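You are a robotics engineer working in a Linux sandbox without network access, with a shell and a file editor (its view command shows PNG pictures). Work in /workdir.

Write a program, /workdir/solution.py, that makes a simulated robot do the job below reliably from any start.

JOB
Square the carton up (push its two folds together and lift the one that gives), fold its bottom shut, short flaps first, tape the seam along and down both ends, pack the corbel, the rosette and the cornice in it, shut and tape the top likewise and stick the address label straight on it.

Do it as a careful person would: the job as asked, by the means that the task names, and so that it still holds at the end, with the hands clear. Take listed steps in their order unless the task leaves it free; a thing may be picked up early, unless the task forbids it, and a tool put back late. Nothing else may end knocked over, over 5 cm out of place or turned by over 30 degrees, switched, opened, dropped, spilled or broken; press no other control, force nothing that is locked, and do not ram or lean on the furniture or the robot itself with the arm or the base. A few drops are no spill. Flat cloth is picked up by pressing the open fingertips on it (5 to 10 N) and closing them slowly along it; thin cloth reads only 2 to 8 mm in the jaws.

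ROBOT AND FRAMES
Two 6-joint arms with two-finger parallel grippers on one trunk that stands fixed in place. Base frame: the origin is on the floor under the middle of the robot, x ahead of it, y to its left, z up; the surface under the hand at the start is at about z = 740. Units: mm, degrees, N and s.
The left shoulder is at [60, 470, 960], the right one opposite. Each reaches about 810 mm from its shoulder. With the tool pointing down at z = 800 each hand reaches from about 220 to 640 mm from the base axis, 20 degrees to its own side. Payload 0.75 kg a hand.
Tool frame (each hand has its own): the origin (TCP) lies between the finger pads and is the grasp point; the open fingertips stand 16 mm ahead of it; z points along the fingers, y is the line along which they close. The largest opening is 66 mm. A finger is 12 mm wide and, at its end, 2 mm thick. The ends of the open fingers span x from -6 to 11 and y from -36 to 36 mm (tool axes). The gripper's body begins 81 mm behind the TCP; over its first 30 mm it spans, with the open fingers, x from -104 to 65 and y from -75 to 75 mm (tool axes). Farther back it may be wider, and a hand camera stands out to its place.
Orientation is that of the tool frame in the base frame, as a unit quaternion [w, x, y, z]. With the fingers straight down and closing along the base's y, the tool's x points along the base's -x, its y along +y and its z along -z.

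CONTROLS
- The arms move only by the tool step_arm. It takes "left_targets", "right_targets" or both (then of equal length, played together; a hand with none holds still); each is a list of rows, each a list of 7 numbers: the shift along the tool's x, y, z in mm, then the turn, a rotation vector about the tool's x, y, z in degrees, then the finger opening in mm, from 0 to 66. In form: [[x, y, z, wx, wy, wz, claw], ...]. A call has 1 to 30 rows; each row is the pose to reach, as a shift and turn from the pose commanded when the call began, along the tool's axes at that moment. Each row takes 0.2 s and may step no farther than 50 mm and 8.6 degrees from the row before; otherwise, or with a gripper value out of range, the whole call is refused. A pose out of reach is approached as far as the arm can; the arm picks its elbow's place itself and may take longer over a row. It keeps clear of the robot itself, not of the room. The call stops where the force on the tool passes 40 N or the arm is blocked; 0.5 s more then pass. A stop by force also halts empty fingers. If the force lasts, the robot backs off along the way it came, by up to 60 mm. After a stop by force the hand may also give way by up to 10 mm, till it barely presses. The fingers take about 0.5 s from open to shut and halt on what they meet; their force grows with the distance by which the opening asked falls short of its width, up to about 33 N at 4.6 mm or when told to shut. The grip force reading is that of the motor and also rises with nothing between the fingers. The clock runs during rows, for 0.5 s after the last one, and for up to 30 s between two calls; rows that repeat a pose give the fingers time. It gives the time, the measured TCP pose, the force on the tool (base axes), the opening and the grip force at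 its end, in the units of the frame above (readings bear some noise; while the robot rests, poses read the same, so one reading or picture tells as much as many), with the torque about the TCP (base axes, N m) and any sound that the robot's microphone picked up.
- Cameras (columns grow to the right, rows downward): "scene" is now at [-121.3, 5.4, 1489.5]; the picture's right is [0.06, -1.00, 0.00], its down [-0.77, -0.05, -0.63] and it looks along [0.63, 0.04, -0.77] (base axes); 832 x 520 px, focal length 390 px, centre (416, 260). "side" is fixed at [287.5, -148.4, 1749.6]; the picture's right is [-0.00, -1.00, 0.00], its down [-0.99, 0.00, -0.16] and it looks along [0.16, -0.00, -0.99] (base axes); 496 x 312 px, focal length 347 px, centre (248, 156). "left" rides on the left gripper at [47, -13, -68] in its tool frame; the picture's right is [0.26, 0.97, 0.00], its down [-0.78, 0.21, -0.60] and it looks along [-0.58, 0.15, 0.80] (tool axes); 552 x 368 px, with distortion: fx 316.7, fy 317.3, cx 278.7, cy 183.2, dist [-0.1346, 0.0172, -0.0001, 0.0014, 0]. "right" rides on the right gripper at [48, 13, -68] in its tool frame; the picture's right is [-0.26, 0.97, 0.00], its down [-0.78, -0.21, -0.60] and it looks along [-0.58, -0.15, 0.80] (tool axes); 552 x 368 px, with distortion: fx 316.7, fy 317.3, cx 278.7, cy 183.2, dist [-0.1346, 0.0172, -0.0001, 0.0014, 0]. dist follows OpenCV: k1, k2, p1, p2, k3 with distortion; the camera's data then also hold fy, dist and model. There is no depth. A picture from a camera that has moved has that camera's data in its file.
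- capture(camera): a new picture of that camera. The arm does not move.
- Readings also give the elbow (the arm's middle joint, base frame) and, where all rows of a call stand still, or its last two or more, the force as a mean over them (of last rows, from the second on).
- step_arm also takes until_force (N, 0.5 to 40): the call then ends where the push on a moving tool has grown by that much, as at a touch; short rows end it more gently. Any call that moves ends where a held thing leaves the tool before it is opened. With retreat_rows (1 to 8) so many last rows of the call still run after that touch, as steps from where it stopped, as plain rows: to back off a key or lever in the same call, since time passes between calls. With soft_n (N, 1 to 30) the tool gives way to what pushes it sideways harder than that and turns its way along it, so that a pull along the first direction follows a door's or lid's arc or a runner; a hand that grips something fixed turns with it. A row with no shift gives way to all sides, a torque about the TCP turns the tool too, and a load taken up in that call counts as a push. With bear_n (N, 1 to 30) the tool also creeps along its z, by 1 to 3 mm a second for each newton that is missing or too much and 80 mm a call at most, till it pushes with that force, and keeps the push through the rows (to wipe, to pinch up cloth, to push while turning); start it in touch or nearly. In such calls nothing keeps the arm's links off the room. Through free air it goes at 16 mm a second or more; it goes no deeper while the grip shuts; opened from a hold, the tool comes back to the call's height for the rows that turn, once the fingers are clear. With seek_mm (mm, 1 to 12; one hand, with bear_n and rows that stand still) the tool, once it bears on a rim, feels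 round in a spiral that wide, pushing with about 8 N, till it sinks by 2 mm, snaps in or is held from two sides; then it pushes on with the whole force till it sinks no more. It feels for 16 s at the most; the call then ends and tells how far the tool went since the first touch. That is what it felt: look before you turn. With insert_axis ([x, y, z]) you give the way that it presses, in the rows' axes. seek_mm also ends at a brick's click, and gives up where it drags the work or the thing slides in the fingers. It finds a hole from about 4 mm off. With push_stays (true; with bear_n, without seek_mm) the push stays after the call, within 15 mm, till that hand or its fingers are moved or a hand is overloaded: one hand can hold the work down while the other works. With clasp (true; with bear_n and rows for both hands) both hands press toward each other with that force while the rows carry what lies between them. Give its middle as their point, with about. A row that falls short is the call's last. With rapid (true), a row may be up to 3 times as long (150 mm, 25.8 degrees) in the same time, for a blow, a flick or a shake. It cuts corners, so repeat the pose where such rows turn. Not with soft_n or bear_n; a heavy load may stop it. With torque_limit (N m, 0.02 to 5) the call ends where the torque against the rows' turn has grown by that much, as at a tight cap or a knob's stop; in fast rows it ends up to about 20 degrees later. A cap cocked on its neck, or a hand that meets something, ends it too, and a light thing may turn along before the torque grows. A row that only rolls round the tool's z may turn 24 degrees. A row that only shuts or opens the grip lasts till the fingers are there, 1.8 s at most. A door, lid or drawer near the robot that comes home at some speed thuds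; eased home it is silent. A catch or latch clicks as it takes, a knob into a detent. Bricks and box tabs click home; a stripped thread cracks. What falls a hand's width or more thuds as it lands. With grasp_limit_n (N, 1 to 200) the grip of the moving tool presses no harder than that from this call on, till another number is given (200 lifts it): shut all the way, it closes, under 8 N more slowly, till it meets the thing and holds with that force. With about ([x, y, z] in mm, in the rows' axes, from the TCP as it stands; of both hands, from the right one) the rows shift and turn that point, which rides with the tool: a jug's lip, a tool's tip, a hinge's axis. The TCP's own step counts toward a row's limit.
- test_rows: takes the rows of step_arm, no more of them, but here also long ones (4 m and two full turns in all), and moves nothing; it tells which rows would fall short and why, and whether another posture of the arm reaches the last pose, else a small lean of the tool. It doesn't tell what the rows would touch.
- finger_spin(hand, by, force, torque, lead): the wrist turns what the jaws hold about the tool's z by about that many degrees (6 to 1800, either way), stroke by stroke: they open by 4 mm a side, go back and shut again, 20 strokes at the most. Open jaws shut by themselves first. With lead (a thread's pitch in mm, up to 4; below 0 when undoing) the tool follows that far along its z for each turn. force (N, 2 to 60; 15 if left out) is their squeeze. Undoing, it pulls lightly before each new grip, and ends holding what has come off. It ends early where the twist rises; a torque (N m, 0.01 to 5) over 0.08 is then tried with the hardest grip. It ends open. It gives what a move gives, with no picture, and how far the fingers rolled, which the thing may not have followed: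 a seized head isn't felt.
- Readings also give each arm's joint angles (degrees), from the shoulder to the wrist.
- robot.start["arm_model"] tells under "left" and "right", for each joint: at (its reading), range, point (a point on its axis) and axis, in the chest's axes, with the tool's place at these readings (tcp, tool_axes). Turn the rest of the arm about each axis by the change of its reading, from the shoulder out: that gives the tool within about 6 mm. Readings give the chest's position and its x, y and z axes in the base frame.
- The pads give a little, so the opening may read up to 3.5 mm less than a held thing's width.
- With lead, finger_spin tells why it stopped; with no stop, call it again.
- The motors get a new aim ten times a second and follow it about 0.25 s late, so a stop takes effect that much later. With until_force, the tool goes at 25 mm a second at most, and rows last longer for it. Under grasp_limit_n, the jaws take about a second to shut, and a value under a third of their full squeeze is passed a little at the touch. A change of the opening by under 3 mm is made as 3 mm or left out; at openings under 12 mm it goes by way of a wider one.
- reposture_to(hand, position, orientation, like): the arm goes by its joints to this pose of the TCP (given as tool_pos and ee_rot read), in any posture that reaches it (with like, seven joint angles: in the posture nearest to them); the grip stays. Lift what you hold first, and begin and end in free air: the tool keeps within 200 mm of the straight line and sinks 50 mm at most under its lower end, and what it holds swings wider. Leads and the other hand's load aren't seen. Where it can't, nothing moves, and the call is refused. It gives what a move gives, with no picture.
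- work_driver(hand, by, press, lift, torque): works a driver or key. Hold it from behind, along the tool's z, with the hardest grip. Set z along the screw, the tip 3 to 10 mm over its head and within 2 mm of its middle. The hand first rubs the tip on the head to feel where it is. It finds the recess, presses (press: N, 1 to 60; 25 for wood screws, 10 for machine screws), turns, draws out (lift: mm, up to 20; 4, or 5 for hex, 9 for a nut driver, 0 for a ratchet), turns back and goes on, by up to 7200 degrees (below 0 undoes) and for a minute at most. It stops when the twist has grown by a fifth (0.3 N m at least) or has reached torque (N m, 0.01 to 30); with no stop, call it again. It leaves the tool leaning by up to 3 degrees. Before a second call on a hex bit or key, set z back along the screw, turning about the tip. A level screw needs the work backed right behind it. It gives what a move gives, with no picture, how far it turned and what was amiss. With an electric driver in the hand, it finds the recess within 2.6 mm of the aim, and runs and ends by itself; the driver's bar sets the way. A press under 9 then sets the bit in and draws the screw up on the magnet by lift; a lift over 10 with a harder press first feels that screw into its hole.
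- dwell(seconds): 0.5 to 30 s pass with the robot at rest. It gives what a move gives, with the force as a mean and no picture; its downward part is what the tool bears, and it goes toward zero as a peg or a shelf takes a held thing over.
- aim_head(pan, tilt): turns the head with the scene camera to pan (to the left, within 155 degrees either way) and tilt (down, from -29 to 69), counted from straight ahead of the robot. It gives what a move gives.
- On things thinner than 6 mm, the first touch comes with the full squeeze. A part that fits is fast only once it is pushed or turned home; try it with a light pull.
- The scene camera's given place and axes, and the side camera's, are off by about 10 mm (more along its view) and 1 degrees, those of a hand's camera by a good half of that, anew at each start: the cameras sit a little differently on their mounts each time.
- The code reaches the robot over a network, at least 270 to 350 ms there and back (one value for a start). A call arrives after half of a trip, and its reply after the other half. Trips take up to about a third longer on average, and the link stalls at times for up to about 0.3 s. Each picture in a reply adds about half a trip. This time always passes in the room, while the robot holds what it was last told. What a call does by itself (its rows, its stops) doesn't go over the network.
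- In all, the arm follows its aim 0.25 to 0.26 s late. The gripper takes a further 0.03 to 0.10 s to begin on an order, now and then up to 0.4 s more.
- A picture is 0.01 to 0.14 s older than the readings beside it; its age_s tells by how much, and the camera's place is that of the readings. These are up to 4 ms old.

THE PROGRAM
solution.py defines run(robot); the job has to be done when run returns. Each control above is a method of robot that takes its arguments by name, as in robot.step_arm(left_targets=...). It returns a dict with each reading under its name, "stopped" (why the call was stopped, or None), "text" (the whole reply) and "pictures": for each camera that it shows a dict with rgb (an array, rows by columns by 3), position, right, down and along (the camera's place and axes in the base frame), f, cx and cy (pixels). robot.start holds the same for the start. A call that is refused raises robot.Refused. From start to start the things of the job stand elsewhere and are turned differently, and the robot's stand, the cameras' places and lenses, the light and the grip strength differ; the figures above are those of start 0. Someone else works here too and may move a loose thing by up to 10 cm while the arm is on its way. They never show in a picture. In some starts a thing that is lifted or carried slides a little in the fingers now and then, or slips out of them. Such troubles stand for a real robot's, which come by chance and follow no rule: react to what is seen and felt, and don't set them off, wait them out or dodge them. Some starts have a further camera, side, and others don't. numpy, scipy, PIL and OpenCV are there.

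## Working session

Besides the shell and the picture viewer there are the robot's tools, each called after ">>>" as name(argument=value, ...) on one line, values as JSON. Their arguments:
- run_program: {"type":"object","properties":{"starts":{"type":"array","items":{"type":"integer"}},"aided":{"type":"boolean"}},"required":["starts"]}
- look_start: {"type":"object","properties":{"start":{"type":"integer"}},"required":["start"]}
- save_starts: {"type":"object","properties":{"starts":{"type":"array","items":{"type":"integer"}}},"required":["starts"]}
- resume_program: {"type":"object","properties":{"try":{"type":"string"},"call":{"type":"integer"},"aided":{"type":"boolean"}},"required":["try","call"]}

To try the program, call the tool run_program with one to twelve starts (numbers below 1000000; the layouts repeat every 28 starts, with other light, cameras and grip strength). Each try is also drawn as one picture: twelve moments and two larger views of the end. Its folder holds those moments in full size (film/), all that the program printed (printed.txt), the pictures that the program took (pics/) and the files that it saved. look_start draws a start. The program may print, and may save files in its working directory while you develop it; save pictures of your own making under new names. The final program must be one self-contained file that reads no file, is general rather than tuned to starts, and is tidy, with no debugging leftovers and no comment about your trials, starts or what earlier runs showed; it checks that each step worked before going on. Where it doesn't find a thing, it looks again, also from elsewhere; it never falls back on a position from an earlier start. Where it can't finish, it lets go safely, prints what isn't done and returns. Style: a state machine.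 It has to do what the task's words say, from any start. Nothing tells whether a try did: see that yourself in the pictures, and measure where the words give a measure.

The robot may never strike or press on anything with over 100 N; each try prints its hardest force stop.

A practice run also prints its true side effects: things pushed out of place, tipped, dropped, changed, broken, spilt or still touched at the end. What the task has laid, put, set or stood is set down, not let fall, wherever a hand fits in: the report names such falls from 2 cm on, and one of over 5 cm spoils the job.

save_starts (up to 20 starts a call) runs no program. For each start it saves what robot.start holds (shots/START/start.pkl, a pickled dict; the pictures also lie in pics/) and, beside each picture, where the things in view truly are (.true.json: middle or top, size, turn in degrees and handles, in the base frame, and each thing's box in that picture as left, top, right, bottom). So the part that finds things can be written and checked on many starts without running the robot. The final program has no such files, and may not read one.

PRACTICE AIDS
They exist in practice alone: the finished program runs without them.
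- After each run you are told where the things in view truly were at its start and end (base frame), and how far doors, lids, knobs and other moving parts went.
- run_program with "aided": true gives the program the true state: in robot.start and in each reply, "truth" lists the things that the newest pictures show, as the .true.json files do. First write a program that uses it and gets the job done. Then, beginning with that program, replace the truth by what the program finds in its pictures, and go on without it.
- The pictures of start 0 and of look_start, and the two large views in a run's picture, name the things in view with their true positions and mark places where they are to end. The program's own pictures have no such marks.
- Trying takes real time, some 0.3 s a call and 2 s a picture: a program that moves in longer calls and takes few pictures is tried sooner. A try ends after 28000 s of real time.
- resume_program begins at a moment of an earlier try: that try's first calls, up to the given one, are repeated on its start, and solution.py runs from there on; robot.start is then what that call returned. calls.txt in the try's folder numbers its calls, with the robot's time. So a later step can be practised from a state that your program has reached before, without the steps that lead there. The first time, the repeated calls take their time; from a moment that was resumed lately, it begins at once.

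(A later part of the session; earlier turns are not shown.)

>>> run_program(starts=[1032,1033,1034,1035,1012,1013,1018,1021,1016,1023,1024,1026], aided=false)

```text
start 1032: the program ran to its end; ended at 1560 s after 735 calls; force stops 0; side effects: none; picture: runs/091_start1032/film.png
truly, at the start (base frame, mm): carton middle [390.0, -140.0, 742.0], turned -90.0 degrees; corbel middle [503.0, 147.0, 765.0], turned -43.0 degrees; carton inside top [348.0, -140.0, 818.0], turned -90.0 degrees; rosette middle [271.0, 65.0, 751.0], turned -95.0 degrees; cornice middle [602.0, -53.0, 757.0], turned 174.0 degrees; address label middle [585.0, -365.0, 815.0], turned -90.0 degrees; carton back top flap middle [476.0, -290.0, 751.0], turned to 0.0 degrees (shut 90.0, open 0.0); label feeder middle [611.0, -365.0, 777.0], turned -90.0 degrees; carton back wall middle [390.0, -290.0, 751.0], turned to 178.0 degrees (shut 90.0, open 0.0); red tape gun middle [398.0, -521.0, 769.0], turned 2.0 degrees; carton back bottom flap middle [304.0, -290.0, 751.0], turned to 0.0 degrees (shut 90.0, open 0.0); brass wing nut middle [320.0, 228.0, 750.0], turned -90.0 degrees; carton left bottom flap middle [308.0, -110.0, 748.0], turned to 0.0 degrees (shut 90.0, open 0.0); brass wing nut middle [390.0, 228.0, 750.0], turned -90.0 degrees; carton left wall middle [390.0, -110.0, 748.0], turned to 2.0 degrees (shut 90.0, open 0.0); push knob middle [475.0, 230.0, 763.0], turned -90.0 degrees
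truly, at the end (base frame, mm): carton middle [332.0, -176.0, 790.0], turned 140.0 degrees; corbel middle [429.0, -133.0, 772.0], turned -126.0 degrees; carton inside top [381.0, -117.0, 748.0], turned 140.0 degrees; rosette middle [390.0, -90.0, 756.0], turned -39.0 degrees; cornice middle [381.0, -113.0, 784.0], turned -129.0 degrees; address label middle [359.0, -141.0, 840.0], turned -130.0 degrees; red pillar middle [405.0, 360.0, 784.0], turned -90.0 degrees; green pillar middle [405.0, 300.0, 789.0], turned -90.0 degrees; cheek block middle [310.0, 360.0, 760.0], turned -90.0 degrees; red tape gun middle [394.0, -510.0, 769.0], turned 6.0 degrees; cheek block middle [310.0, 298.0, 760.0], turned -90.0 degrees; mould slipper middle [355.0, 560.0, 800.0], turned -90.0 degrees; brace middle [485.0, 385.0, 745.0], turned -90.0 degrees; brass wing nut middle [320.0, 228.0, 750.0], turned -90.0 degrees; brass wing nut middle [390.0, 228.0, 750.0], turned -90.0 degrees; push knob middle [475.0, 230.0, 763.0], turned -90.0 degrees
truly, parts that move: carton back top flap turns from 90 (shut) to 0 (open) degrees: 0 at the start, -1.2 to 90.4 on the way, 90.1 at the end; carton back wall turns from 90 (shut) to 0 (open) degrees: 178 at the start, 87.9 to 178 on the way, 92.6 at the end; carton back bottom flap turns from 90 (shut) to 0 (open) degrees: 0 at the start, -3.2 to 90.3 on the way, 90 at the end; carton left bottom flap turns from 90 (shut) to 0 (open) degrees: 0 at the start, 0 to 158.8 on the way, 89.7 at the end; carton left wall turns from 90 (shut) to 0 (open) degrees: 2 at the start, 2 to 92.1 on the way, 87.4 at the end; carton front top flap turns from 90 (shut) to 0 (open) degrees: 0 at the start, -0.8 to 90.4 on the way, 90.4 at the end; carton front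 bottom flap turns from 90 (shut) to 0 (open) degrees: 0 at the start, -3.2 to 90.3 on the way, 90 at the end; carton left top flap turns from 90 (shut) to 0 (open) degrees: 0 at the start, 0 to 92.3 on the way, 90 at the end
    0 s: survey
   36 s: clear table
   69 s: clear table
   96 s: clear table
  136 s: trouble: the cornice slipped out
  136 s: recover
  151 s: clear table
  203 s: clear table
  203 s: lay out
  252 s: lay out
  262 s: square up
  313 s: trouble: the carton has not opened
  313 s: recover
  331 s: lay out
  331 s: square up
  390 s: wedge
  424 s: stand up
  462 s: crease first
  508 s: crease second
  537 s: fold long
  595 s: tape
  762 s: check tape
  801 s: turn over
  874 s: to bench
  919 s: pack
  970 s: pack
 1013 s: pack
 1059 s: pack
 1104 s: pack
 1104 s: fold top
 1215 s: tape
 1380 s: check tape
 1423 s: take label
 1453 s: stick label
 1488 s: dab label

start 1033: the program ran to its end; ended at 1371 s after 672 calls; force stops 2, the hardest at 40 N; side effects: none; picture: runs/091_start1033/film.png
truly, at the start (base frame, mm): carton middle [390.0, -140.0, 742.0], turned -90.0 degrees; corbel middle [242.0, 4.0, 765.0], turned -2.0 degrees; carton inside top [348.0, -140.0, 818.0], turned -90.0 degrees; rosette middle [615.0, -47.0, 751.0], turned -108.0 degrees; cornice middle [509.0, 123.0, 757.0], turned 42.0 degrees; address label middle [585.0, -365.0, 815.0], turned -90.0 degrees; carton back wall middle [390.0, -290.0, 751.0], turned to 178.0 degrees (shut 90.0, open 0.0); carton back top flap middle [476.0, -290.0, 751.0], turned to 0.0 degrees (shut 90.0, open 0.0); carton back bottom flap middle [304.0, -290.0, 751.0], turned to 0.0 degrees (shut 90.0, open 0.0); carton front top flap middle [476.0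, -140.0, 742.0], turned to 0.0 degrees (shut 90.0, open 0.0); carton left wall middle [390.0, -110.0, 748.0], turned to 2.0 degrees (shut 90.0, open 0.0); carton front bottom flap middle [304.0, -140.0, 742.0], turned to 0.0 degrees (shut 90.0, open 0.0); carton left top flap middle [472.0, -110.0, 748.0], turned to 0.0 degrees (shut 90.0, open 0.0); carton left bottom flap middle [308.0, -110.0, 748.0], turned to 0.0 degrees (shut 90.0, open 0.0); label feeder middle [611.0, -365.0, 777.0], turned -90.0 degrees; red tape gun middle [398.0, -521.0, 769.0], turned 2.0 degrees
truly, at the end (base frame, mm): carton middle [339.0, -188.0, 790.0], turned 137.0 degrees; corbel middle [442.0, -157.0, 772.0], turned 45.0 degrees; carton inside top [391.0, -132.0, 748.0], turned 137.0 degrees; rosette middle [403.0, -108.0, 756.0], turned -44.0 degrees; cornice middle [394.0, -130.0, 784.0], turned -136.0 degrees; address label middle [367.0, -154.0, 840.0], turned -133.0 degrees; red pillar middle [405.0, 360.0, 784.0], turned -90.0 degrees; green pillar middle [405.0, 300.0, 789.0], turned -90.0 degrees; cheek block middle [310.0, 360.0, 760.0], turned -90.0 degrees; red tape gun middle [396.0, -519.0, 769.0], turned 3.0 degrees; cheek block middle [310.0, 298.0, 760.0], turned -90.0 degrees; mould slipper middle [355.0, 560.0, 800.0], turned -90.0 degrees; brace middle [485.0, 385.0, 745.0], turned -90.0 degrees; brass wing nut middle [320.0, 228.0, 750.0], turned -90.0 degrees; brass wing nut middle [390.0, 228.0, 750.0], turned -90.0 degrees; push knob middle [475.0, 230.0, 763.0], turned -90.0 degrees
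truly, parts that move: carton back wall turns from 90 (shut) to 0 (open) degrees: 178 at the start, 87.8 to 178 on the way, 92.6 at the end; carton back top flap turns from 90 (shut) to 0 (open) degrees: 0 at the start, -1.9 to 90.5 on the way, 90.2 at the end; carton back bottom flap turns from 90 (shut) to 0 (open) degrees: 0 at the start, -2.3 to 90.3 on the way, 90 at the end; carton front top flap turns from 90 (shut) to 0 (open) degrees: 0 at the start, -2.7 to 90.3 on the way, 90.3 at the end; carton left wall turns from 90 (shut) to 0 (open) degrees: 2 at the start, 2 to 92.2 on the way, 87.4 at the end; carton front bottom flap turns from 90 (shut) to 0 (open) degrees: 0 at the start, -3.1 to 90.3 on the way, 90 at the end; carton left top flap turns from 90 (shut) to 0 (open) degrees: 0 at the start, -0.3 to 93.8 on the way, 90 at the end; carton left bottom flap turns from 90 (shut) to 0 (open) degrees: 0 at the start, 0 to 161 on the way, 89.7 at the end
    0 s: survey
   35 s: clear table
   77 s: clear table
  114 s: clear table
  153 s: clear table
  153 s: lay out
  195 s: lay out
  206 s: square up
  261 s: wedge
  296 s: stand up
  334 s: crease first
  376 s: crease second
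  401 s: fold long
  455 s: tape
  615 s: check tape
  654 s: turn over
  729 s: to bench
  777 s: pack
  825 s: pack
  874 s: pack
  922 s: pack
  922 s: fold top
 1028 s: tape
 1202 s: check tape
 1244 s: take label
 1274 s: stick label
 1307 s: dab label

start 1034: the program ran to its end; ended at 1039 s after 485 calls; force stops 2, the hardest at 40 N; side effects: carton taper is still touched; cast corbel is still touched; cast rosette is still touched; cast cornice is still touched; picture: runs/091_start1034/film.png
truly, at the start (base frame, mm): carton middle [440.0, -140.0, 742.0], turned -90.0 degrees; corbel middle [318.0, 129.0, 765.0], turned -47.0 degrees; carton inside top [398.0, -140.0, 818.0], turned -90.0 degrees; rosette middle [663.0, -99.0, 751.0], turned -153.0 degrees; cornice middle [557.0, 125.0, 757.0], turned 162.0 degrees; address label middle [635.0, -365.0, 815.0], turned -90.0 degrees; brass wing nut middle [370.0, 228.0, 750.0], turned -90.0 degrees; carton left bottom flap middle [358.0, -110.0, 748.0], turned to 0.0 degrees (shut 90.0, open 0.0); brass wing nut middle [440.0, 228.0, 750.0], turned -90.0 degrees; carton left wall middle [440.0, -110.0, 748.0], turned to 2.0 degrees (shut 90.0, open 0.0); carton back bottom flap middle [354.0, -290.0, 751.0], turned to 0.0 degrees (shut 90.0, open 0.0); carton front bottom flap middle [354.0, -140.0, 742.0], turned to 0.0 degrees (shut 90.0, open 0.0); green pillar middle [455.0, 300.0, 789.0], turned -90.0 degrees; cheek block middle [360.0, 298.0, 760.0], turned -90.0 degrees; push knob middle [525.0, 230.0, 763.0], turned -90.0 degrees; carton back wall middle [440.0, -290.0, 751.0], turned to 178.0 degrees (shut 90.0, open 0.0)
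truly, at the end (base frame, mm): carton middle [341.0, -265.0, 849.0], turned 175.0 degrees; corbel middle [2.0, -137.0, 858.0], turned -90.0 degrees; carton inside top [261.0, -301.0, 845.0], turned 175.0 degrees; rosette middle [57.0, -1.0, 844.0], turned -52.0 degrees; cornice middle [1.0, 111.0, 850.0], turned 90.0 degrees; address label middle [635.0, -365.0, 815.0], turned -90.0 degrees; carton right bottom flap middle [256.0, -303.0, 917.0], turned to 90.0 degrees (shut 90.0, open 0.0); carton right wall middle [260.0, -259.0, 955.0], turned to 87.4 degrees (shut 90.0, open 0.0); carton front bottom flap middle [299.0, -310.0, 847.0], turned to 90.3 degrees (shut 90.0, open 0.0); red tape gun middle [293.0, -510.0, 786.0], turned -171.0 degrees; carton back bottom flap middle [222.0, -303.0, 850.0], turned to 90.2 degrees (shut 90.0, open 0.0); cheek block middle [360.0, 360.0, 760.0], turned -90.0 degrees; red pillar middle [455.0, 360.0, 784.0], turned -90.0 degrees; green pillar middle [455.0, 300.0, 789.0], turned -90.0 degrees; cheek block middle [360.0, 298.0, 760.0], turned -90.0 degrees; carton left bottom flap middle [266.0, -303.0, 780.0], turned to 90.0 degrees (shut 90.0, open 0.0)
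truly, parts that move: carton left bottom flap turns from 90 (shut) to 0 (open) degrees: 0 at the start, 0 to 154.3 on the way, 90 at the end; carton left wall turns from 90 (shut) to 0 (open) degrees: 2 at the start, 2 to 92.6 on the way, 87.4 at the end; carton back bottom flap turns from 90 (shut) to 0 (open) degrees: 0 at the start, -1.9 to 90.3 on the way, 90.2 at the end; carton front bottom flap turns from 90 (shut) to 0 (open) degrees: 0 at the start, -3.4 to 90.3 on the way, 90.3 at the end; carton back wall turns from 90 (shut) to 0 (open) degrees: 178 at the start, 87.4 to 178 on the way, 92.6 at the end; carton back top flap turns from 90 (shut) to 0 (open) degrees: 0 at the start, -1.7 to 5.1 on the way, 0.4 at the end; carton right bottom flap turns from 90 (shut) to 0 (open) degrees: -0 at the start, -0 to 158 on the way, 90 at the end; carton left top flap turns from 90 (shut) to 0 (open) degrees: 0 at the start, 0 to 0 on the way, 0 at the end
    0 s: survey
   34 s: clear table
   75 s: clear table
  110 s: clear table
  152 s: clear table
  152 s: lay out
  195 s: lay out
  238 s: lay out
  248 s: square up
  305 s: wedge
  336 s: stand up
  371 s: crease first
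  418 s: crease second
  446 s: fold long
  501 s: tape
  664 s: trouble: a move was stopped (stopped in row 19 (right hand): the held thing left the tool)
  664 s: recover
  692 s: refold
  749 s: tape
  839 s: trouble: a move was stopped (stopped in row 6 (right hand): the arm was blocked)
  839 s: recover
  965 s: trouble: cannot find the gun
  965 s: recover
 1001 s: trouble: cannot make out the carton
 1001 s: recover
 1023 s: trouble: cannot make out the carton
 1023 s: recover
 1030 s: trouble: cannot make out the carton
 1030 s: give up
Not done: the work stopped at the step 'tape'; that and the later steps are left.

start 1035: the program ran to its end; ended at 1438 s after 704 calls; force stops 0; side effects: none; picture: runs/091_start1035/film.png
truly, at the start (base frame, mm): carton middle [391.0, -169.0, 742.0], turned -64.0 degrees; corbel middle [426.0, 156.0, 765.0], turned -10.0 degrees; carton inside top [353.0, -187.0, 818.0], turned -64.0 degrees; rosette middle [550.0, 22.0, 751.0], turned 14.0 degrees; cornice middle [654.0, -224.0, 757.0], turned -132.0 degrees; address label middle [670.0, -378.0, 815.0], turned -98.0 degrees; carton back wall middle [458.0, -303.0, 751.0], turned to 178.0 degrees (shut 90.0, open 0.0); carton back bottom flap middle [380.0, -341.0, 751.0], turned to 0.0 degrees (shut 90.0, open 0.0); carton back top flap middle [535.0, -265.0, 751.0], turned to 0.0 degrees (shut 90.0, open 0.0); carton left top flap middle [451.0, -105.0, 748.0], turned to 0.0 degrees (shut 90.0, open 0.0); brass wing nut middle [370.0, 228.0, 750.0], turned -90.0 degrees; red tape gun middle [432.0, -497.0, 769.0], turned 13.0 degrees; carton left wall middle [378.0, -142.0, 748.0], turned to 2.0 degrees (shut 90.0, open 0.0);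 carton front bottom flap middle [314.0, -207.0, 742.0], turned to 0.0 degrees (shut 90.0, open 0.0); carton left bottom flap middle [304.0, -178.0, 748.0], turned to 0.0 degrees (shut 90.0, open 0.0); brass wing nut middle [440.0, 228.0, 750.0], turned -90.0 degrees
truly, at the end (base frame, mm): carton middle [337.0, -191.0, 790.0], turned 140.0 degrees; corbel middle [439.0, -152.0, 772.0], turned -130.0 degrees; carton inside top [386.0, -132.0, 748.0], turned 140.0 degrees; rosette middle [394.0, -109.0, 756.0], turned 50.0 degrees; cornice middle [388.0, -126.0, 784.0], turned -131.0 degrees; address label middle [368.0, -156.0, 840.0], turned -129.0 degrees; cheek block middle [360.0, 360.0, 760.0], turned -90.0 degrees; red pillar middle [455.0, 360.0, 784.0], turned -90.0 degrees; green pillar middle [455.0, 300.0, 789.0], turned -90.0 degrees; cheek block middle [360.0, 298.0, 760.0], turned -90.0 degrees; red tape gun middle [444.0, -485.0, 769.0], turned 13.0 degrees; mould slipper middle [405.0, 560.0, 800.0], turned -90.0 degrees; brass wing nut middle [370.0, 228.0, 750.0], turned -90.0 degrees; brass wing nut middle [440.0, 228.0, 750.0], turned -90.0 degrees; brace middle [535.0, 385.0, 745.0], turned -90.0 degrees; push knob middle [525.0, 230.0, 763.0], turned -90.0 degrees
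truly, parts that move: carton back wall turns from 90 (shut) to 0 (open) degrees: 178 at the start, 88.8 to 178 on the way, 92.6 at the end; carton back bottom flap turns from 90 (shut) to 0 (open) degrees: 0 at the start, -3 to 90.4 on the way, 90 at the end; carton back top flap turns from 90 (shut) to 0 (open) degrees: 0 at the start, -1.3 to 90.4 on the way, 90.3 at the end; carton left top flap turns from 90 (shut) to 0 (open) degrees: 0 at the start, 0 to 93.6 on the way, 90 at the end; carton left wall turns from 90 (shut) to 0 (open) degrees: 2 at the start, 2 to 91.2 on the way, 87.4 at the end; carton front bottom flap turns from 90 (shut) to 0 (open) degrees: 0 at the start, -3.2 to 90.3 on the way, 90 at the end; carton left bottom flap turns from 90 (shut) to 0 (open) degrees: 0 at the start, 0 to 156.8 on the way, 89.7 at the end; carton front top flap turns from 90 (shut) to 0 (open) degrees: 0 at the start, -1.4 to 90.4 on the way, 90.4 at the end
    0 s: survey
   34 s: clear table
   69 s: clear table
  117 s: clear table
  145 s: trouble: the grip missed the rosette
  145 s: recover
  155 s: clear table
  167 s: clear table
  201 s: clear table
  201 s: lay out
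  246 s: lay out
  289 s: lay out
  299 s: square up
  358 s: wedge
  388 s: stand up
  421 s: crease first
  464 s: crease second
  487 s: fold long
  533 s: tape
  695 s: check tape
  733 s: turn over
  808 s: to bench
  845 s: pack
  893 s: pack
  937 s: pack
  979 s: pack
  979 s: fold top
 1088 s: tape
 1260 s: check tape
 1302 s: take label
 1339 s: stick label
 1374 s: dab label

start 1012: the program ran to its end; ended at 1333 s after 668 calls; force stops 2, the hardest at 40 N; side effects: none; picture: runs/091_start1012/film.png
truly, at the start (base frame, mm): carton middle [312.0, -167.0, 742.0], turned -96.0 degrees; corbel middle [574.0, -78.0, 765.0], turned 24.0 degrees; carton inside top [270.0, -163.0, 818.0], turned -96.0 degrees; rosette middle [258.0, 95.0, 751.0], turned -159.0 degrees; cornice middle [452.0, 85.0, 757.0], turned -101.0 degrees; address label middle [614.0, -449.0, 815.0], turned -93.0 degrees; carton back top flap middle [381.0, -326.0, 751.0], turned to 0.0 degrees (shut 90.0, open 0.0); carton back wall middle [295.0, -316.0, 751.0], turned to 178.0 degrees (shut 90.0, open 0.0); carton left wall middle [315.0, -137.0, 748.0], turned to 2.0 degrees (shut 90.0, open 0.0); carton left top flap middle [397.0, -146.0, 748.0], turned to 0.0 degrees (shut 90.0, open 0.0); red tape gun middle [395.0, -576.0, 769.0], turned 1.0 degrees; brass wing nut middle [320.0, 178.0, 750.0], turned -90.0 degrees; brass wing nut middle [390.0, 178.0, 750.0], turned -90.0 degrees; carton left bottom flap middle [233.0, -128.0, 748.0], turned to 0.0 degrees (shut 90.0, open 0.0); push knob middle [475.0, 180.0, 763.0], turned -90.0 degrees; green pillar middle [405.0, 250.0, 789.0], turned -90.0 degrees
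truly, at the end (base frame, mm): carton middle [329.0, -183.0, 790.0], turned 140.0 degrees; corbel middle [429.0, -143.0, 772.0], turned 49.0 degrees; rosette middle [388.0, -98.0, 756.0], turned -129.0 degrees; cornice middle [382.0, -123.0, 784.0], turned -131.0 degrees; address label middle [354.0, -146.0, 840.0], turned -130.0 degrees; red pillar middle [405.0, 310.0, 784.0], turned -90.0 degrees; cheek block middle [310.0, 310.0, 760.0], turned -90.0 degrees; green pillar middle [405.0, 250.0, 789.0], turned -90.0 degrees; red tape gun middle [401.0, -580.0, 769.0], turned 2.0 degrees; mould slipper middle [355.0, 510.0, 800.0], turned -90.0 degrees; cheek block middle [310.0, 248.0, 760.0], turned -90.0 degrees; brace middle [485.0, 335.0, 745.0], turned -90.0 degrees; brass wing nut middle [320.0, 178.0, 750.0], turned -90.0 degrees; brace middle [541.0, 335.0, 745.0], turned -90.0 degrees; brass wing nut middle [390.0, 178.0, 750.0], turned -90.0 degrees; push knob middle [477.0, 179.0, 763.0], turned -89.0 degrees
truly, parts that move: carton back top flap turns from 90 (shut) to 0 (open) degrees: 0 at the start, -1.7 to 90.4 on the way, 90.3 at the end; carton back wall turns from 90 (shut) to 0 (open) degrees: 178 at the start, 88.8 to 178 on the way, 92.6 at the end; carton left wall turns from 90 (shut) to 0 (open) degrees: 2 at the start, 2 to 91.2 on the way, 87.4 at the end; carton left top flap turns from 90 (shut) to 0 (open) degrees: 0 at the start, -0.1 to 90.8 on the way, 90 at the end; carton left bottom flap turns from 90 (shut) to 0 (open) degrees: 0 at the start, 0 to 155 on the way, 89.7 at the end; carton back bottom flap turns from 90 (shut) to 0 (open) degrees: 0 at the start, -2 to 90.3 on the way, 90 at the end; carton front bottom flap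 turns from 90 (shut) to 0 (open) degrees: 0 at the start, -3.1 to 90.3 on the way, 90 at the end; carton front top flap turns from 90 (shut) to 0 (open) degrees: 0 at the start, -2.1 to 90.4 on the way, 90.3 at the end
    0 s: survey
   36 s: clear table
   72 s: clear table
  105 s: clear table
  146 s: clear table
  146 s: lay out
  196 s: lay out
  206 s: square up
  264 s: wedge
  295 s: stand up
  328 s: crease first
  370 s: crease second
  396 s: fold long
  449 s: tape
  616 s: check tape
  655 s: turn over
  729 s: to bench
  770 s: pack
  818 s: pack
  858 s: pack
  902 s: pack
  902 s: fold top
 1008 s: tape
 1182 s: check tape
 1223 s: take label
 1248 s: stick label
 1272 s: dab label

start 1013: the program ran to its end; ended at 189 s after 84 calls; force stops 0; side effects: cast corbel is still touched; cast rosette is still touched; picture: runs/091_start1013/film.png
truly, at the start (base frame, mm): carton middle [301.0, -54.0, 742.0], turned -78.0 degrees; corbel middle [563.0, -39.0, 765.0], turned -95.0 degrees; carton inside top [260.0, -63.0, 818.0], turned -78.0 degrees; rosette middle [322.0, 123.0, 751.0], turned 142.0 degrees; cornice middle [559.0, -196.0, 757.0], turned -62.0 degrees; address label middle [617.0, -387.0, 815.0], turned -74.0 degrees; carton left wall middle [295.0, -25.0, 748.0], turned to 2.0 degrees (shut 90.0, open 0.0); carton left bottom flap middle [214.0, -41.0, 748.0], turned to 0.0 degrees (shut 90.0, open 0.0); red tape gun middle [376.0, -496.0, 769.0], turned 5.0 degrees; carton left top flap middle [376.0, -8.0, 748.0], turned to 0.0 degrees (shut 90.0, open 0.0); carton back wall middle [331.0, -201.0, 751.0], turned to 178.0 degrees (shut 90.0, open 0.0); brass wing nut middle [320.0, 228.0, 750.0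], turned -90.0 degrees; carton back top flap middle [416.0, -184.0, 751.0], turned to 0.0 degrees (shut 90.0, open 0.0); carton front bottom flap middle [217.0, -72.0, 742.0], turned to 0.0 degrees (shut 90.0, open 0.0); carton front top flap middle [386.0, -37.0, 742.0], turned to 0.0 degrees (shut 90.0, open 0.0); brass wing nut middle [390.0, 228.0, 750.0], turned -90.0 degrees
truly, at the end (base frame, mm): carton middle [301.0, -54.0, 742.0], turned -78.0 degrees; corbel middle [8.0, -122.0, 858.0], turned -106.0 degrees; carton inside top [260.0, -63.0, 818.0], turned -78.0 degrees; rosette middle [51.0, 3.0, 844.0], turned 1.0 degrees; cornice middle [645.0, -218.0, 757.0], turned -62.0 degrees; address label middle [617.0, -387.0, 815.0], turned -74.0 degrees; red pillar middle [405.0, 360.0, 784.0], turned -90.0 degrees; red tape gun middle [376.0, -496.0, 769.0], turned 5.0 degrees; cheek block middle [310.0, 360.0, 760.0], turned -90.0 degrees; green pillar middle [405.0, 300.0, 789.0], turned -90.0 degrees; cheek block middle [310.0, 298.0, 760.0], turned -90.0 degrees; mould slipper middle [355.0, 560.0, 800.0], turned -90.0 degrees; brace middle [485.0, 385.0, 745.0], turned -90.0 degrees; brass wing nut middle [320.0, 228.0, 750.0], turned -90.0 degrees; brass wing nut middle [390.0, 228.0, 750.0], turned -90.0 degrees; push knob middle [475.0, 230.0, 763.0], turned -90.0 degrees
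truly, parts that move: carton left wall turns from 90 (shut) to 0 (open) degrees: 2 at the start, 2 to 2 on the way, 2 at the end; carton left bottom flap turns from 90 (shut) to 0 (open) degrees: 0 at the start, 0 to 0 on the way, 0 at the end; carton left top flap turns from 90 (shut) to 0 (open) degrees: 0 at the start, 0 to 0 on the way, 0 at the end; carton back wall turns from 90 (shut) to 0 (open) degrees: 178 at the start, 178 to 178 on the way, 178 at the end; carton back top flap turns from 90 (shut) to 0 (open) degrees: 0 at the start, 0 to 0 on the way, 0 at the end; carton front bottom flap turns from 90 (shut) to 0 (open) degrees: 0 at the start, 0 to 0 on the way, 0 at the end; carton front top flap turns from 90 (shut) to 0 (open) degrees: 0 at the start, 0 to 0 on the way, 0 at the end; carton back bottom flap turns from 90 (shut) to 0 (open) degrees: 0 at the start, 0 to 0 on the way, 0 at the end
    0 s: survey
   38 s: clear table
   76 s: clear table
  107 s: trouble: the grip missed the cornice
  107 s: recover
  117 s: clear table
  129 s: clear table
  172 s: clear table
  180 s: trouble: the cornice is out of reach
  180 s: recover
  182 s: clear table
  182 s: trouble: the cornice is out of reach
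  182 s: recover
  186 s: clear table
  186 s: trouble: the cornice is out of reach
  186 s: give up
Not done: the work stopped at the step 'clear table'; that and the later steps are left.

start 1018: the program ran to its end; ended at 1430 s after 687 calls; force stops 1, the hardest at 40 N; side effects: none; picture: runs/091_start1018/film.png
truly, at the start (base frame, mm): carton middle [390.0, -140.0, 742.0], turned -90.0 degrees; corbel middle [260.0, 133.0, 765.0], turned 87.0 degrees; carton inside top [348.0, -140.0, 818.0], turned -90.0 degrees; rosette middle [411.0, 87.0, 751.0], turned -9.0 degrees; cornice middle [566.0, -45.0, 757.0], turned -115.0 degrees; address label middle [585.0, -365.0, 815.0], turned -90.0 degrees; carton left bottom flap middle [308.0, -110.0, 748.0], turned to 0.0 degrees (shut 90.0, open 0.0); carton left wall middle [390.0, -110.0, 748.0], turned to 2.0 degrees (shut 90.0, open 0.0); carton back top flap middle [476.0, -290.0, 751.0], turned to 0.0 degrees (shut 90.0, open 0.0); carton back wall middle [390.0, -290.0, 751.0], turned to 178.0 degrees (shut 90.0, open 0.0); label feeder middle [611.0, -365.0, 777.0], turned -90.0 degrees; red tape gun middle [398.0, -521.0, 769.0], turned 2.0 degrees; carton front bottom flap middle [304.0, -140.0, 742.0], turned to 0.0 degrees (shut 90.0, open 0.0); carton left top flap middle [472.0, -110.0, 748.0], turned to 0.0 degrees (shut 90.0, open 0.0); carton back bottom flap middle [304.0, -290.0, 751.0], turned to 0.0 degrees (shut 90.0, open 0.0); brass wing nut middle [320.0, 228.0, 750.0], turned -90.0 degrees
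truly, at the end (base frame, mm): carton middle [332.0, -184.0, 790.0], turned 140.0 degrees; corbel middle [431.0, -143.0, 772.0], turned 48.0 degrees; carton inside top [381.0, -125.0, 748.0], turned 140.0 degrees; rosette middle [392.0, -91.0, 756.0], turned -41.0 degrees; cornice middle [366.0, -135.0, 777.0], turned -131.0 degrees; address label middle [360.0, -150.0, 840.0], turned -129.0 degrees; red pillar middle [405.0, 360.0, 784.0], turned -90.0 degrees; cheek block middle [310.0, 360.0, 760.0], turned -90.0 degrees; green pillar middle [405.0, 300.0, 789.0], turned -90.0 degrees; red tape gun middle [404.0, -509.0, 769.0], turned 7.0 degrees; cheek block middle [310.0, 298.0, 760.0], turned -90.0 degrees; mould slipper middle [355.0, 560.0, 800.0], turned -90.0 degrees; brace middle [485.0, 385.0, 745.0], turned -90.0 degrees; brass wing nut middle [320.0, 228.0, 750.0], turned -90.0 degrees; brass wing nut middle [390.0, 228.0, 750.0], turned -90.0 degrees; push knob middle [475.0, 230.0, 763.0], turned -90.0 degrees
truly, parts that move: carton left bottom flap turns from 90 (shut) to 0 (open) degrees: 0 at the start, 0 to 159.4 on the way, 89.7 at the end; carton left wall turns from 90 (shut) to 0 (open) degrees: 2 at the start, 2 to 91.3 on the way, 87.4 at the end; carton back top flap turns from 90 (shut) to 0 (open) degrees: 0 at the start, -2.1 to 90.4 on the way, 90.2 at the end; carton back wall turns from 90 (shut) to 0 (open) degrees: 178 at the start, 88.7 to 178 on the way, 92.6 at the end; carton front bottom flap turns from 90 (shut) to 0 (open) degrees: 0 at the start, -3.2 to 90.3 on the way, 90 at the end; carton left top flap turns from 90 (shut) to 0 (open) degrees: 0 at the start, 0 to 93.8 on the way, 90 at the end; carton back bottom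 flap turns from 90 (shut) to 0 (open) degrees: 0 at the start, -1.6 to 90.3 on the way, 90 at the end; carton front top flap turns from 90 (shut) to 0 (open) degrees: 0 at the start, -2.2 to 90.4 on the way, 90.4 at the end
    0 s: survey
   34 s: clear table
   69 s: clear table
   98 s: clear table
  146 s: clear table
  146 s: lay out
  192 s: lay out
  202 s: square up
  259 s: wedge
  289 s: stand up
  323 s: crease first
  368 s: crease second
  396 s: fold long
  451 s: tape
  618 s: check tape
  658 s: turn over
  728 s: to bench
  773 s: pack
  824 s: pack
  870 s: pack
  912 s: pack
  958 s: pack
  958 s: fold top
 1076 s: tape
 1249 s: check tape
 1292 s: take label
 1324 s: stick label
 1357 s: dab label

start 1021: the program ran to its end; ended at 1315 s after 628 calls; force stops 1, the hardest at 40 N; side effects: cast rosette is still touched; cast cornice is still touched; picture: runs/091_start1021/film.png
truly, at the start (base frame, mm): carton middle [390.0, -140.0, 742.0], turned -90.0 degrees; corbel middle [271.0, 55.0, 765.0], turned 110.0 degrees; carton inside top [348.0, -140.0, 818.0], turned -90.0 degrees; rosette middle [327.0, 153.0, 751.0], turned -141.0 degrees; cornice middle [527.0, 41.0, 757.0], turned 85.0 degrees; address label middle [585.0, -365.0, 815.0], turned -90.0 degrees; carton back bottom flap middle [304.0, -290.0, 751.0], turned to 0.0 degrees (shut 90.0, open 0.0); carton back wall middle [390.0, -290.0, 751.0], turned to 178.0 degrees (shut 90.0, open 0.0); carton front bottom flap middle [304.0, -140.0, 742.0], turned to 0.0 degrees (shut 90.0, open 0.0); carton left bottom flap middle [308.0, -110.0, 748.0], turned to 0.0 degrees (shut 90.0, open 0.0); carton back top flap middle [476.0, -290.0, 751.0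], turned to 0.0 degrees (shut 90.0, open 0.0); carton left wall middle [390.0, -110.0, 748.0], turned to 2.0 degrees (shut 90.0, open 0.0); brass wing nut middle [320.0, 228.0, 750.0], turned -90.0 degrees; carton front top flap middle [476.0, -140.0, 742.0], turned to 0.0 degrees (shut 90.0, open 0.0); carton left top flap middle [472.0, -110.0, 748.0], turned to 0.0 degrees (shut 90.0, open 0.0); brass wing nut middle [390.0, 228.0, 750.0], turned -90.0 degrees
truly, at the end (base frame, mm): carton middle [323.0, -182.0, 791.0], turned 139.0 degrees; corbel middle [419.0, -133.0, 773.0], turned 54.0 degrees; carton inside top [373.0, -123.0, 748.0], turned 139.0 degrees; rosette middle [56.0, -4.0, 844.0], turned 90.0 degrees; cornice middle [0.0, 118.0, 850.0], turned 107.0 degrees; address label middle [585.0, -365.0, 815.0], turned -90.0 degrees; red pillar middle [405.0, 360.0, 784.0], turned -90.0 degrees; green pillar middle [405.0, 300.0, 789.0], turned -90.0 degrees; cheek block middle [310.0, 360.0, 760.0], turned -90.0 degrees; cheek block middle [310.0, 298.0, 760.0], turned -90.0 degrees; red tape gun middle [405.0, -531.0, 769.0], turned 2.0 degrees; mould slipper middle [355.0, 560.0, 800.0], turned -90.0 degrees; brace middle [485.0, 385.0, 745.0], turned -90.0 degrees; brass wing nut middle [320.0, 228.0, 750.0], turned -90.0 degrees; brass wing nut middle [390.0, 228.0, 750.0], turned -90.0 degrees; push knob middle [475.0, 230.0, 763.0], turned -90.0 degrees
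truly, parts that move: carton back bottom flap turns from 90 (shut) to 0 (open) degrees: 0 at the start, -5.4 to 90.6 on the way, 89.7 at the end; carton back wall turns from 90 (shut) to 0 (open) degrees: 178 at the start, 92.5 to 178 on the way, 92.6 at the end; carton front bottom flap turns from 90 (shut) to 0 (open) degrees: 0 at the start, -5.3 to 90.6 on the way, 90.3 at the end; carton left bottom flap turns from 90 (shut) to 0 (open) degrees: 0 at the start, 0 to 159.2 on the way, 90 at the end; carton back top flap turns from 90 (shut) to 0 (open) degrees: 0 at the start, -2 to 6.1 on the way, -0.7 at the end; carton left wall turns from 90 (shut) to 0 (open) degrees: 2 at the start, 2 to 87.5 on the way, 87.4 at the end; carton front top flap turns from 90 (shut) to 0 (open) degrees: 0 at the start, -4 to 3.5 on the way, -0.3 at the end; carton left top flap turns from 90 (shut) to 0 (open) degrees: 0 at the start, 0 to 0 on the way, 0 at the end
    0 s: survey
   38 s: clear table
   78 s: clear table
  112 s: clear table
  150 s: clear table
  150 s: lay out
  196 s: lay out
  206 s: square up
  263 s: wedge
  294 s: stand up
  326 s: crease first
  376 s: crease second
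  404 s: fold long
  459 s: tape
  647 s: check tape
  679 s: trouble: the tape does not run all the way
  679 s: recover
  682 s: refold
  732 s: tape
  916 s: check tape
  956 s: turn over
 1034 s: to bench
 1078 s: pack
 1127 s: pack
 1152 s: trouble: the grip missed the rosette
 1152 s: recover
 1165 s: to bench
 1165 s: pack
 1202 s: trouble: the grip missed the rosette
 1202 s: recover
 1215 s: to bench
 1215 s: pack
 1254 s: trouble: the grip missed the rosette
 1254 s: recover
 1266 s: to bench
 1266 s: pack
 1302 s: trouble: the grip missed the rosette
 1302 s: give up
Not done: the work stopped at the step 'pack'; that and the later steps are left.

start 1016: the program ran to its end; ended at 1514 s after 714 calls; force stops 0; side effects: none; picture: runs/091_start1016/film.png
truly, at the start (base frame, mm): carton middle [446.0, -159.0, 742.0], turned -80.0 degrees; corbel middle [387.0, 52.0, 765.0], turned 120.0 degrees; carton inside top [404.0, -166.0, 818.0], turned -80.0 degrees; rosette middle [588.0, 13.0, 751.0], turned -171.0 degrees; cornice middle [494.0, 118.0, 757.0], turned -78.0 degrees; address label middle [667.0, -334.0, 815.0], turned -96.0 degrees; carton back bottom flap middle [386.0, -321.0, 751.0], turned to 0.0 degrees (shut 90.0, open 0.0); carton back wall middle [471.0, -307.0, 751.0], turned to 178.0 degrees (shut 90.0, open 0.0); carton back top flap middle [556.0, -292.0, 751.0], turned to 0.0 degrees (shut 90.0, open 0.0); red tape gun middle [517.0, -504.0, 769.0], turned -4.0 degrees; brass wing nut middle [420.0, 228.0, 750.0], turned -90.0 degrees; brass wing nut middle [490.0, 228.0, 750.0], turned -90.0 degrees; cheek block middle [410.0, 298.0, 760.0], turned -90.0 degrees; carton front bottom flap middle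 [361.0, -174.0, 742.0], turned to 0.0 degrees (shut 90.0, open 0.0); green pillar middle [505.0, 300.0, 789.0], turned -90.0 degrees; carton left bottom flap middle [360.0, -143.0, 748.0], turned to 0.0 degrees (shut 90.0, open 0.0)
truly, at the end (base frame, mm): carton middle [335.0, -173.0, 790.0], turned 142.0 degrees; corbel middle [431.0, -130.0, 772.0], turned 50.0 degrees; carton inside top [383.0, -112.0, 748.0], turned 142.0 degrees; rosette middle [393.0, -85.0, 756.0], turned -129.0 degrees; cornice middle [388.0, -106.0, 784.0], turned -130.0 degrees; address label middle [667.0, -334.0, 815.0], turned -96.0 degrees; cheek block middle [410.0, 360.0, 760.0], turned -90.0 degrees; cheek block middle [410.0, 298.0, 760.0], turned -90.0 degrees; red pillar middle [505.0, 360.0, 784.0], turned -90.0 degrees; green pillar middle [505.0, 300.0, 789.0], turned -90.0 degrees; carton front top flap middle [334.0, -175.0, 876.0], turned to -4.2 degrees (shut 90.0, open 0.0); mould slipper middle [455.0, 560.0, 800.0], turned -90.0 degrees; brass wing nut middle [420.0, 228.0, 750.0], turned -90.0 degrees; red tape gun middle [524.0, -519.0, 769.0], turned -16.0 degrees; brass wing nut middle [490.0, 228.0, 750.0], turned -90.0 degrees; carton left top flap middle [441.0, -159.0, 859.0], turned to 50.1 degrees (shut 90.0, open 0.0)
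truly, parts that move: carton back bottom flap turns from 90 (shut) to 0 (open) degrees: 0 at the start, -1.5 to 90.5 on the way, 90 at the end; carton back wall turns from 90 (shut) to 0 (open) degrees: 178 at the start, 89.1 to 178 on the way, 92.6 at the end; carton back top flap turns from 90 (shut) to 0 (open) degrees: 0 at the start, -21.2 to 21 on the way, -6.9 at the end; carton front bottom flap turns from 90 (shut) to 0 (open) degrees: 0 at the start, -3.1 to 90.4 on the way, 90 at the end; carton left bottom flap turns from 90 (shut) to 0 (open) degrees: 0 at the start, 0 to 159.9 on the way, 89.7 at the end; carton left wall turns from 90 (shut) to 0 (open) degrees: 2 at the start, 2 to 90.9 on the way, 87.4 at the end; carton left top flap turns from 90 (shut) to 0 (open) degrees: 0 at the start, -1.5 to 93.9 on the way, 50.1 at the end; carton front top flap turns from 90 (shut) to 0 (open) degrees: 0 at the start, -17.3 to 1.7 on the way, -4.2 at the end
    0 s: survey
   34 s: clear table
   74 s: clear table
  106 s: clear table
  147 s: clear table
  147 s: lay out
  196 s: lay out
  236 s: lay out
  246 s: square up
  305 s: wedge
  334 s: stand up
  365 s: crease first
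  408 s: crease second
  435 s: fold long
  484 s: tape
  628 s: trouble: the roller does not roll along
  628 s: recover
  674 s: refold
  765 s: tape
  935 s: check tape
  975 s: turn over
 1069 s: to bench
 1109 s: pack
 1156 s: pack
 1202 s: pack
 1248 s: pack
 1248 s: fold top
 1299 s: trouble: the carton is not as it should be
 1299 s: recover
 1317 s: fold top
 1362 s: trouble: the short flap jams
 1362 s: recover
 1380 s: fold top
 1466 s: trouble: the carton is not as it should be
 1466 s: recover
 1485 s: trouble: cannot make out the carton
 1485 s: recover
 1492 s: trouble: cannot make out the carton
 1492 s: recover
 1498 s: trouble: cannot make out the carton
 1498 s: recover
 1506 s: trouble: cannot make out the carton
 1506 s: give up
Not done: the work stopped at the step 'fold top'; that and the later steps are left.

start 1023: the program ran to its end; ended at 1425 s after 685 calls; force stops 1, the hardest at 40 N; side effects: none; picture: runs/091_start1023/film.png
truly, at the start (base frame, mm): carton middle [440.0, -140.0, 742.0], turned -90.0 degrees; corbel middle [631.0, -51.0, 765.0], turned -94.0 degrees; carton inside top [398.0, -140.0, 818.0], turned -90.0 degrees; rosette middle [560.0, 111.0, 751.0], turned -11.0 degrees; cornice middle [644.0, -221.0, 757.0], turned -155.0 degrees; address label middle [635.0, -365.0, 815.0], turned -90.0 degrees; brass wing nut middle [370.0, 228.0, 750.0], turned -90.0 degrees; carton left bottom flap middle [358.0, -110.0, 748.0], turned to 0.0 degrees (shut 90.0, open 0.0); brass wing nut middle [440.0, 228.0, 750.0], turned -90.0 degrees; carton left wall middle [440.0, -110.0, 748.0], turned to 2.0 degrees (shut 90.0, open 0.0); carton front bottom flap middle [354.0, -140.0, 742.0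], turned to 0.0 degrees (shut 90.0, open 0.0); cheek block middle [360.0, 298.0, 760.0], turned -90.0 degrees; carton back bottom flap middle [354.0, -290.0, 751.0], turned to 0.0 degrees (shut 90.0, open 0.0); green pillar middle [455.0, 300.0, 789.0], turned -90.0 degrees; push knob middle [525.0, 230.0, 763.0], turned -90.0 degrees; carton back wall middle [440.0, -290.0, 751.0], turned to 178.0 degrees (shut 90.0, open 0.0)
truly, at the end (base frame, mm): carton middle [333.0, -185.0, 790.0], turned 140.0 degrees; corbel middle [434.0, -142.0, 772.0], turned 50.0 degrees; carton inside top [382.0, -126.0, 748.0], turned 140.0 degrees; rosette middle [388.0, -101.0, 756.0], turned -40.0 degrees; cornice middle [383.0, -124.0, 784.0], turned -132.0 degrees; address label middle [359.0, -152.0, 840.0], turned -130.0 degrees; cheek block middle [360.0, 360.0, 760.0], turned -90.0 degrees; red pillar middle [455.0, 360.0, 784.0], turned -90.0 degrees; green pillar middle [455.0, 300.0, 789.0], turned -90.0 degrees; cheek block middle [360.0, 298.0, 760.0], turned -90.0 degrees; red tape gun middle [446.0, -521.0, 769.0], turned 2.0 degrees; mould slipper middle [405.0, 560.0, 800.0], turned -90.0 degrees; brass wing nut middle [370.0, 228.0, 750.0], turned -90.0 degrees; brass wing nut middle [440.0, 228.0, 750.0], turned -90.0 degrees; brace middle [535.0, 385.0, 745.0], turned -90.0 degrees; push knob middle [525.0, 230.0, 763.0], turned -90.0 degrees
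truly, parts that move: carton left bottom flap turns from 90 (shut) to 0 (open) degrees: 0 at the start, 0 to 152.6 on the way, 89.7 at the end; carton left wall turns from 90 (shut) to 0 (open) degrees: 2 at the start, 2 to 92.2 on the way, 87.6 at the end; carton front bottom flap turns from 90 (shut) to 0 (open) degrees: 0 at the start, -3.2 to 90.4 on the way, 90 at the end; carton back bottom flap turns from 90 (shut) to 0 (open) degrees: 0 at the start, -2.2 to 90.4 on the way, 90 at the end; carton back wall turns from 90 (shut) to 0 (open) degrees: 178 at the start, 87.8 to 178 on the way, 92.4 at the end; carton back top flap turns from 90 (shut) to 0 (open) degrees: 0 at the start, -0.9 to 90.5 on the way, 90.2 at the end; carton left top flap turns from 90 (shut) to 0 (open) degrees: 0 at the start, 0 to 96.4 on the way, 90.1 at the end; carton front top flap turns from 90 (shut) to 0 (open) degrees: 0 at the start, -0.9 to 90.4 on the way, 90.4 at the end
    0 s: survey
   34 s: clear table
   74 s: clear table
  118 s: clear table
  158 s: clear table
  158 s: lay out
  208 s: lay out
  218 s: square up
  272 s: wedge
  303 s: stand up
  334 s: crease first
  378 s: crease second
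  401 s: fold long
  455 s: tape
  617 s: check tape
  656 s: turn over
  728 s: to bench
  768 s: pack
  838 s: pack
  884 s: pack
  926 s: pack
  977 s: pack
  977 s: fold top
 1085 s: tape
 1257 s: check tape
 1299 s: take label
 1327 s: stick label
 1361 s: dab label

start 1024: the program ran to its end; ended at 1465 s after 697 calls; force stops 2, the hardest at 40 N; side effects: none; picture: runs/091_start1024/film.png
truly, at the start (base frame, mm): carton middle [344.0, -169.0, 742.0], turned -79.0 degrees; corbel middle [394.0, 68.0, 765.0], turned -35.0 degrees; carton inside top [302.0, -177.0, 818.0], turned -79.0 degrees; rosette middle [463.0, 159.0, 751.0], turned -11.0 degrees; cornice middle [557.0, -24.0, 757.0], turned 139.0 degrees; address label middle [615.0, -380.0, 815.0], turned -101.0 degrees; red tape gun middle [384.0, -504.0, 769.0], turned 9.0 degrees; carton back top flap middle [458.0, -299.0, 751.0], turned to 0.0 degrees (shut 90.0, open 0.0); carton back wall middle [373.0, -316.0, 751.0], turned to 178.0 degrees (shut 90.0, open 0.0); carton back bottom flap middle [288.0, -333.0, 751.0], turned to 0.0 degrees (shut 90.0, open 0.0); label feeder middle [640.0, -385.0, 777.0], turned -101.0 degrees; carton front top flap middle [428.0, -152.0, 742.0], turned to 0.0 degrees (shut 90.0, open 0.0); carton left wall middle [338.0, -140.0, 748.0], turned to 2.0 degrees (shut 90.0, open 0.0); brass wing nut middle [320.0, 228.0, 750.0], turned -90.0 degrees; carton left bottom flap middle [257.0, -156.0, 748.0], turned to 0.0 degrees (shut 90.0, open 0.0); carton left top flap middle [419.0, -123.0, 748.0], turned to 0.0 degrees (shut 90.0, open 0.0)
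truly, at the end (base frame, mm): carton middle [343.0, -183.0, 790.0], turned 142.0 degrees; corbel middle [436.0, -140.0, 772.0], turned -125.0 degrees; carton inside top [390.0, -122.0, 748.0], turned 142.0 degrees; rosette middle [395.0, -94.0, 756.0], turned -38.0 degrees; cornice middle [389.0, -115.0, 784.0], turned 52.0 degrees; address label middle [365.0, -147.0, 840.0], turned -128.0 degrees; red pillar middle [405.0, 360.0, 784.0], turned -90.0 degrees; red tape gun middle [377.0, -500.0, 769.0], turned 8.0 degrees; green pillar middle [405.0, 300.0, 789.0], turned -90.0 degrees; cheek block middle [310.0, 360.0, 760.0], turned -90.0 degrees; cheek block middle [310.0, 298.0, 760.0], turned -90.0 degrees; mould slipper middle [355.0, 560.0, 800.0], turned -90.0 degrees; brace middle [485.0, 385.0, 745.0], turned -90.0 degrees; brass wing nut middle [320.0, 228.0, 750.0], turned -90.0 degrees; brass wing nut middle [390.0, 228.0, 750.0], turned -90.0 degrees; push knob middle [475.0, 230.0, 763.0], turned -90.0 degrees
truly, parts that move: carton back top flap turns from 90 (shut) to 0 (open) degrees: 0 at the start, -1.5 to 90.4 on the way, 89.9 at the end; carton back wall turns from 90 (shut) to 0 (open) degrees: 178 at the start, 87.4 to 178 on the way, 92.6 at the end; carton back bottom flap turns from 90 (shut) to 0 (open) degrees: 0 at the start, -2.1 to 90.4 on the way, 90 at the end; carton front top flap turns from 90 (shut) to 0 (open) degrees: 0 at the start, -6.1 to 90.4 on the way, 90.3 at the end; carton left wall turns from 90 (shut) to 0 (open) degrees: 2 at the start, 2 to 92.6 on the way, 87.4 at the end; carton left bottom flap turns from 90 (shut) to 0 (open) degrees: 0 at the start, 0 to 160.4 on the way, 89.7 at the end; carton left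 top flap turns from 90 (shut) to 0 (open) degrees: 0 at the start, 0 to 92.8 on the way, 90 at the end; carton front bottom flap turns from 90 (shut) to 0 (open) degrees: 0 at the start, -3.1 to 90.4 on the way, 90 at the end
    0 s: survey
   39 s: clear table
   75 s: clear table
  109 s: clear table
  145 s: clear table
  145 s: lay out
  196 s: lay out
  242 s: lay out
  252 s: square up
  317 s: wedge
  352 s: stand up
  388 s: crease first
  432 s: crease second
  462 s: fold long
  524 s: tape
  693 s: check tape
  734 s: turn over
  812 s: to bench
  860 s: pack
  910 s: pack
  957 s: pack
 1004 s: pack
 1004 s: fold top
 1117 s: tape
 1283 s: check tape
 1325 s: take label
 1355 s: stick label
 1392 s: dab label

start 1026: the program ran to its end; ended at 1456 s after 729 calls; force stops 3, the hardest at 41 N; side effects: none; picture: runs/091_start1026/film.png
truly, at the start (base frame, mm): carton middle [353.0, -146.0, 742.0], turned -86.0 degrees; corbel middle [323.0, 41.0, 765.0], turned 164.0 degrees; carton inside top [311.0, -149.0, 818.0], turned -86.0 degrees; rosette middle [447.0, 113.0, 751.0], turned -139.0 degrees; cornice middle [586.0, 67.0, 757.0], turned -127.0 degrees; address label middle [571.0, -373.0, 815.0], turned -91.0 degrees; carton back wall middle [362.0, -296.0, 751.0], turned to 178.0 degrees (shut 90.0, open 0.0); carton back bottom flap middle [276.0, -301.0, 751.0], turned to 0.0 degrees (shut 90.0, open 0.0); carton back top flap middle [448.0, -290.0, 751.0], turned to 0.0 degrees (shut 90.0, open 0.0); brass wing nut middle [320.0, 228.0, 750.0], turned -90.0 degrees; carton left wall middle [351.0, -116.0, 748.0], turned to 2.0 degrees (shut 90.0, open 0.0); carton left bottom flap middle [269.0, -121.0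, 748.0], turned to 0.0 degrees (shut 90.0, open 0.0); carton front bottom flap middle [267.0, -151.0, 742.0], turned to 0.0 degrees (shut 90.0, open 0.0); carton front top flap middle [439.0, -141.0, 742.0], turned to 0.0 degrees (shut 90.0, open 0.0); brass wing nut middle [390.0, 228.0, 750.0], turned -90.0 degrees; carton left top flap middle [433.0, -111.0, 748.0], turned to 0.0 degrees (shut 90.0, open 0.0)
truly, at the end (base frame, mm): carton middle [348.0, -183.0, 790.0], turned 140.0 degrees; corbel middle [451.0, -140.0, 772.0], turned -126.0 degrees; carton inside top [398.0, -124.0, 748.0], turned 140.0 degrees; rosette middle [407.0, -96.0, 756.0], turned 139.0 degrees; cornice middle [401.0, -120.0, 784.0], turned -131.0 degrees; address label middle [376.0, -146.0, 840.0], turned -130.0 degrees; red pillar middle [405.0, 360.0, 784.0], turned -90.0 degrees; green pillar middle [405.0, 300.0, 789.0], turned -90.0 degrees; red tape gun middle [367.0, -499.0, 769.0], turned 6.0 degrees; cheek block middle [310.0, 360.0, 760.0], turned -90.0 degrees; cheek block middle [310.0, 298.0, 760.0], turned -90.0 degrees; mould slipper middle [355.0, 560.0, 800.0], turned -90.0 degrees; brace middle [485.0, 385.0, 745.0], turned -90.0 degrees; brass wing nut middle [320.0, 228.0, 750.0], turned -90.0 degrees; brass wing nut middle [390.0, 228.0, 750.0], turned -90.0 degrees; push knob middle [475.0, 230.0, 763.0], turned -90.0 degrees
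truly, parts that move: carton back wall turns from 90 (shut) to 0 (open) degrees: 178 at the start, 89 to 178 on the way, 92.6 at the end; carton back bottom flap turns from 90 (shut) to 0 (open) degrees: 0 at the start, -2.4 to 90.4 on the way, 90 at the end; carton back top flap turns from 90 (shut) to 0 (open) degrees: 0 at the start, -2.4 to 90.4 on the way, 90.1 at the end; carton left wall turns from 90 (shut) to 0 (open) degrees: 2 at the start, 2 to 91 on the way, 87.4 at the end; carton left bottom flap turns from 90 (shut) to 0 (open) degrees: 0 at the start, 0 to 156.7 on the way, 89.7 at the end; carton front bottom flap turns from 90 (shut) to 0 (open) degrees: 0 at the start, -3.7 to 90.4 on the way, 90 at the end; carton front top flap turns from 90 (shut) to 0 (open) degrees: 0 at the start, -2.9 to 90.4 on the way, 90.4 at the end; carton left top flap turns from 90 (shut) to 0 (open) degrees: 0 at the start, 0 to 91.4 on the way, 90 at the end
    0 s: survey
   38 s: clear table
   80 s: clear table
  116 s: clear table
  162 s: clear table
  162 s: lay out
  212 s: lay out
  256 s: lay out
  266 s: square up
  324 s: wedge
  355 s: stand up
  388 s: crease first
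  433 s: crease second
  462 s: fold long
  512 s: tape
  675 s: check tape
  715 s: turn over
  788 s: to bench
  829 s: pack
  875 s: pack
  916 s: pack
  962 s: pack
 1009 s: pack
 1009 s: fold top
 1116 s: tape
 1282 s: check tape
 1324 s: take label
 1356 s: stick label
 1390 s: dab label
```

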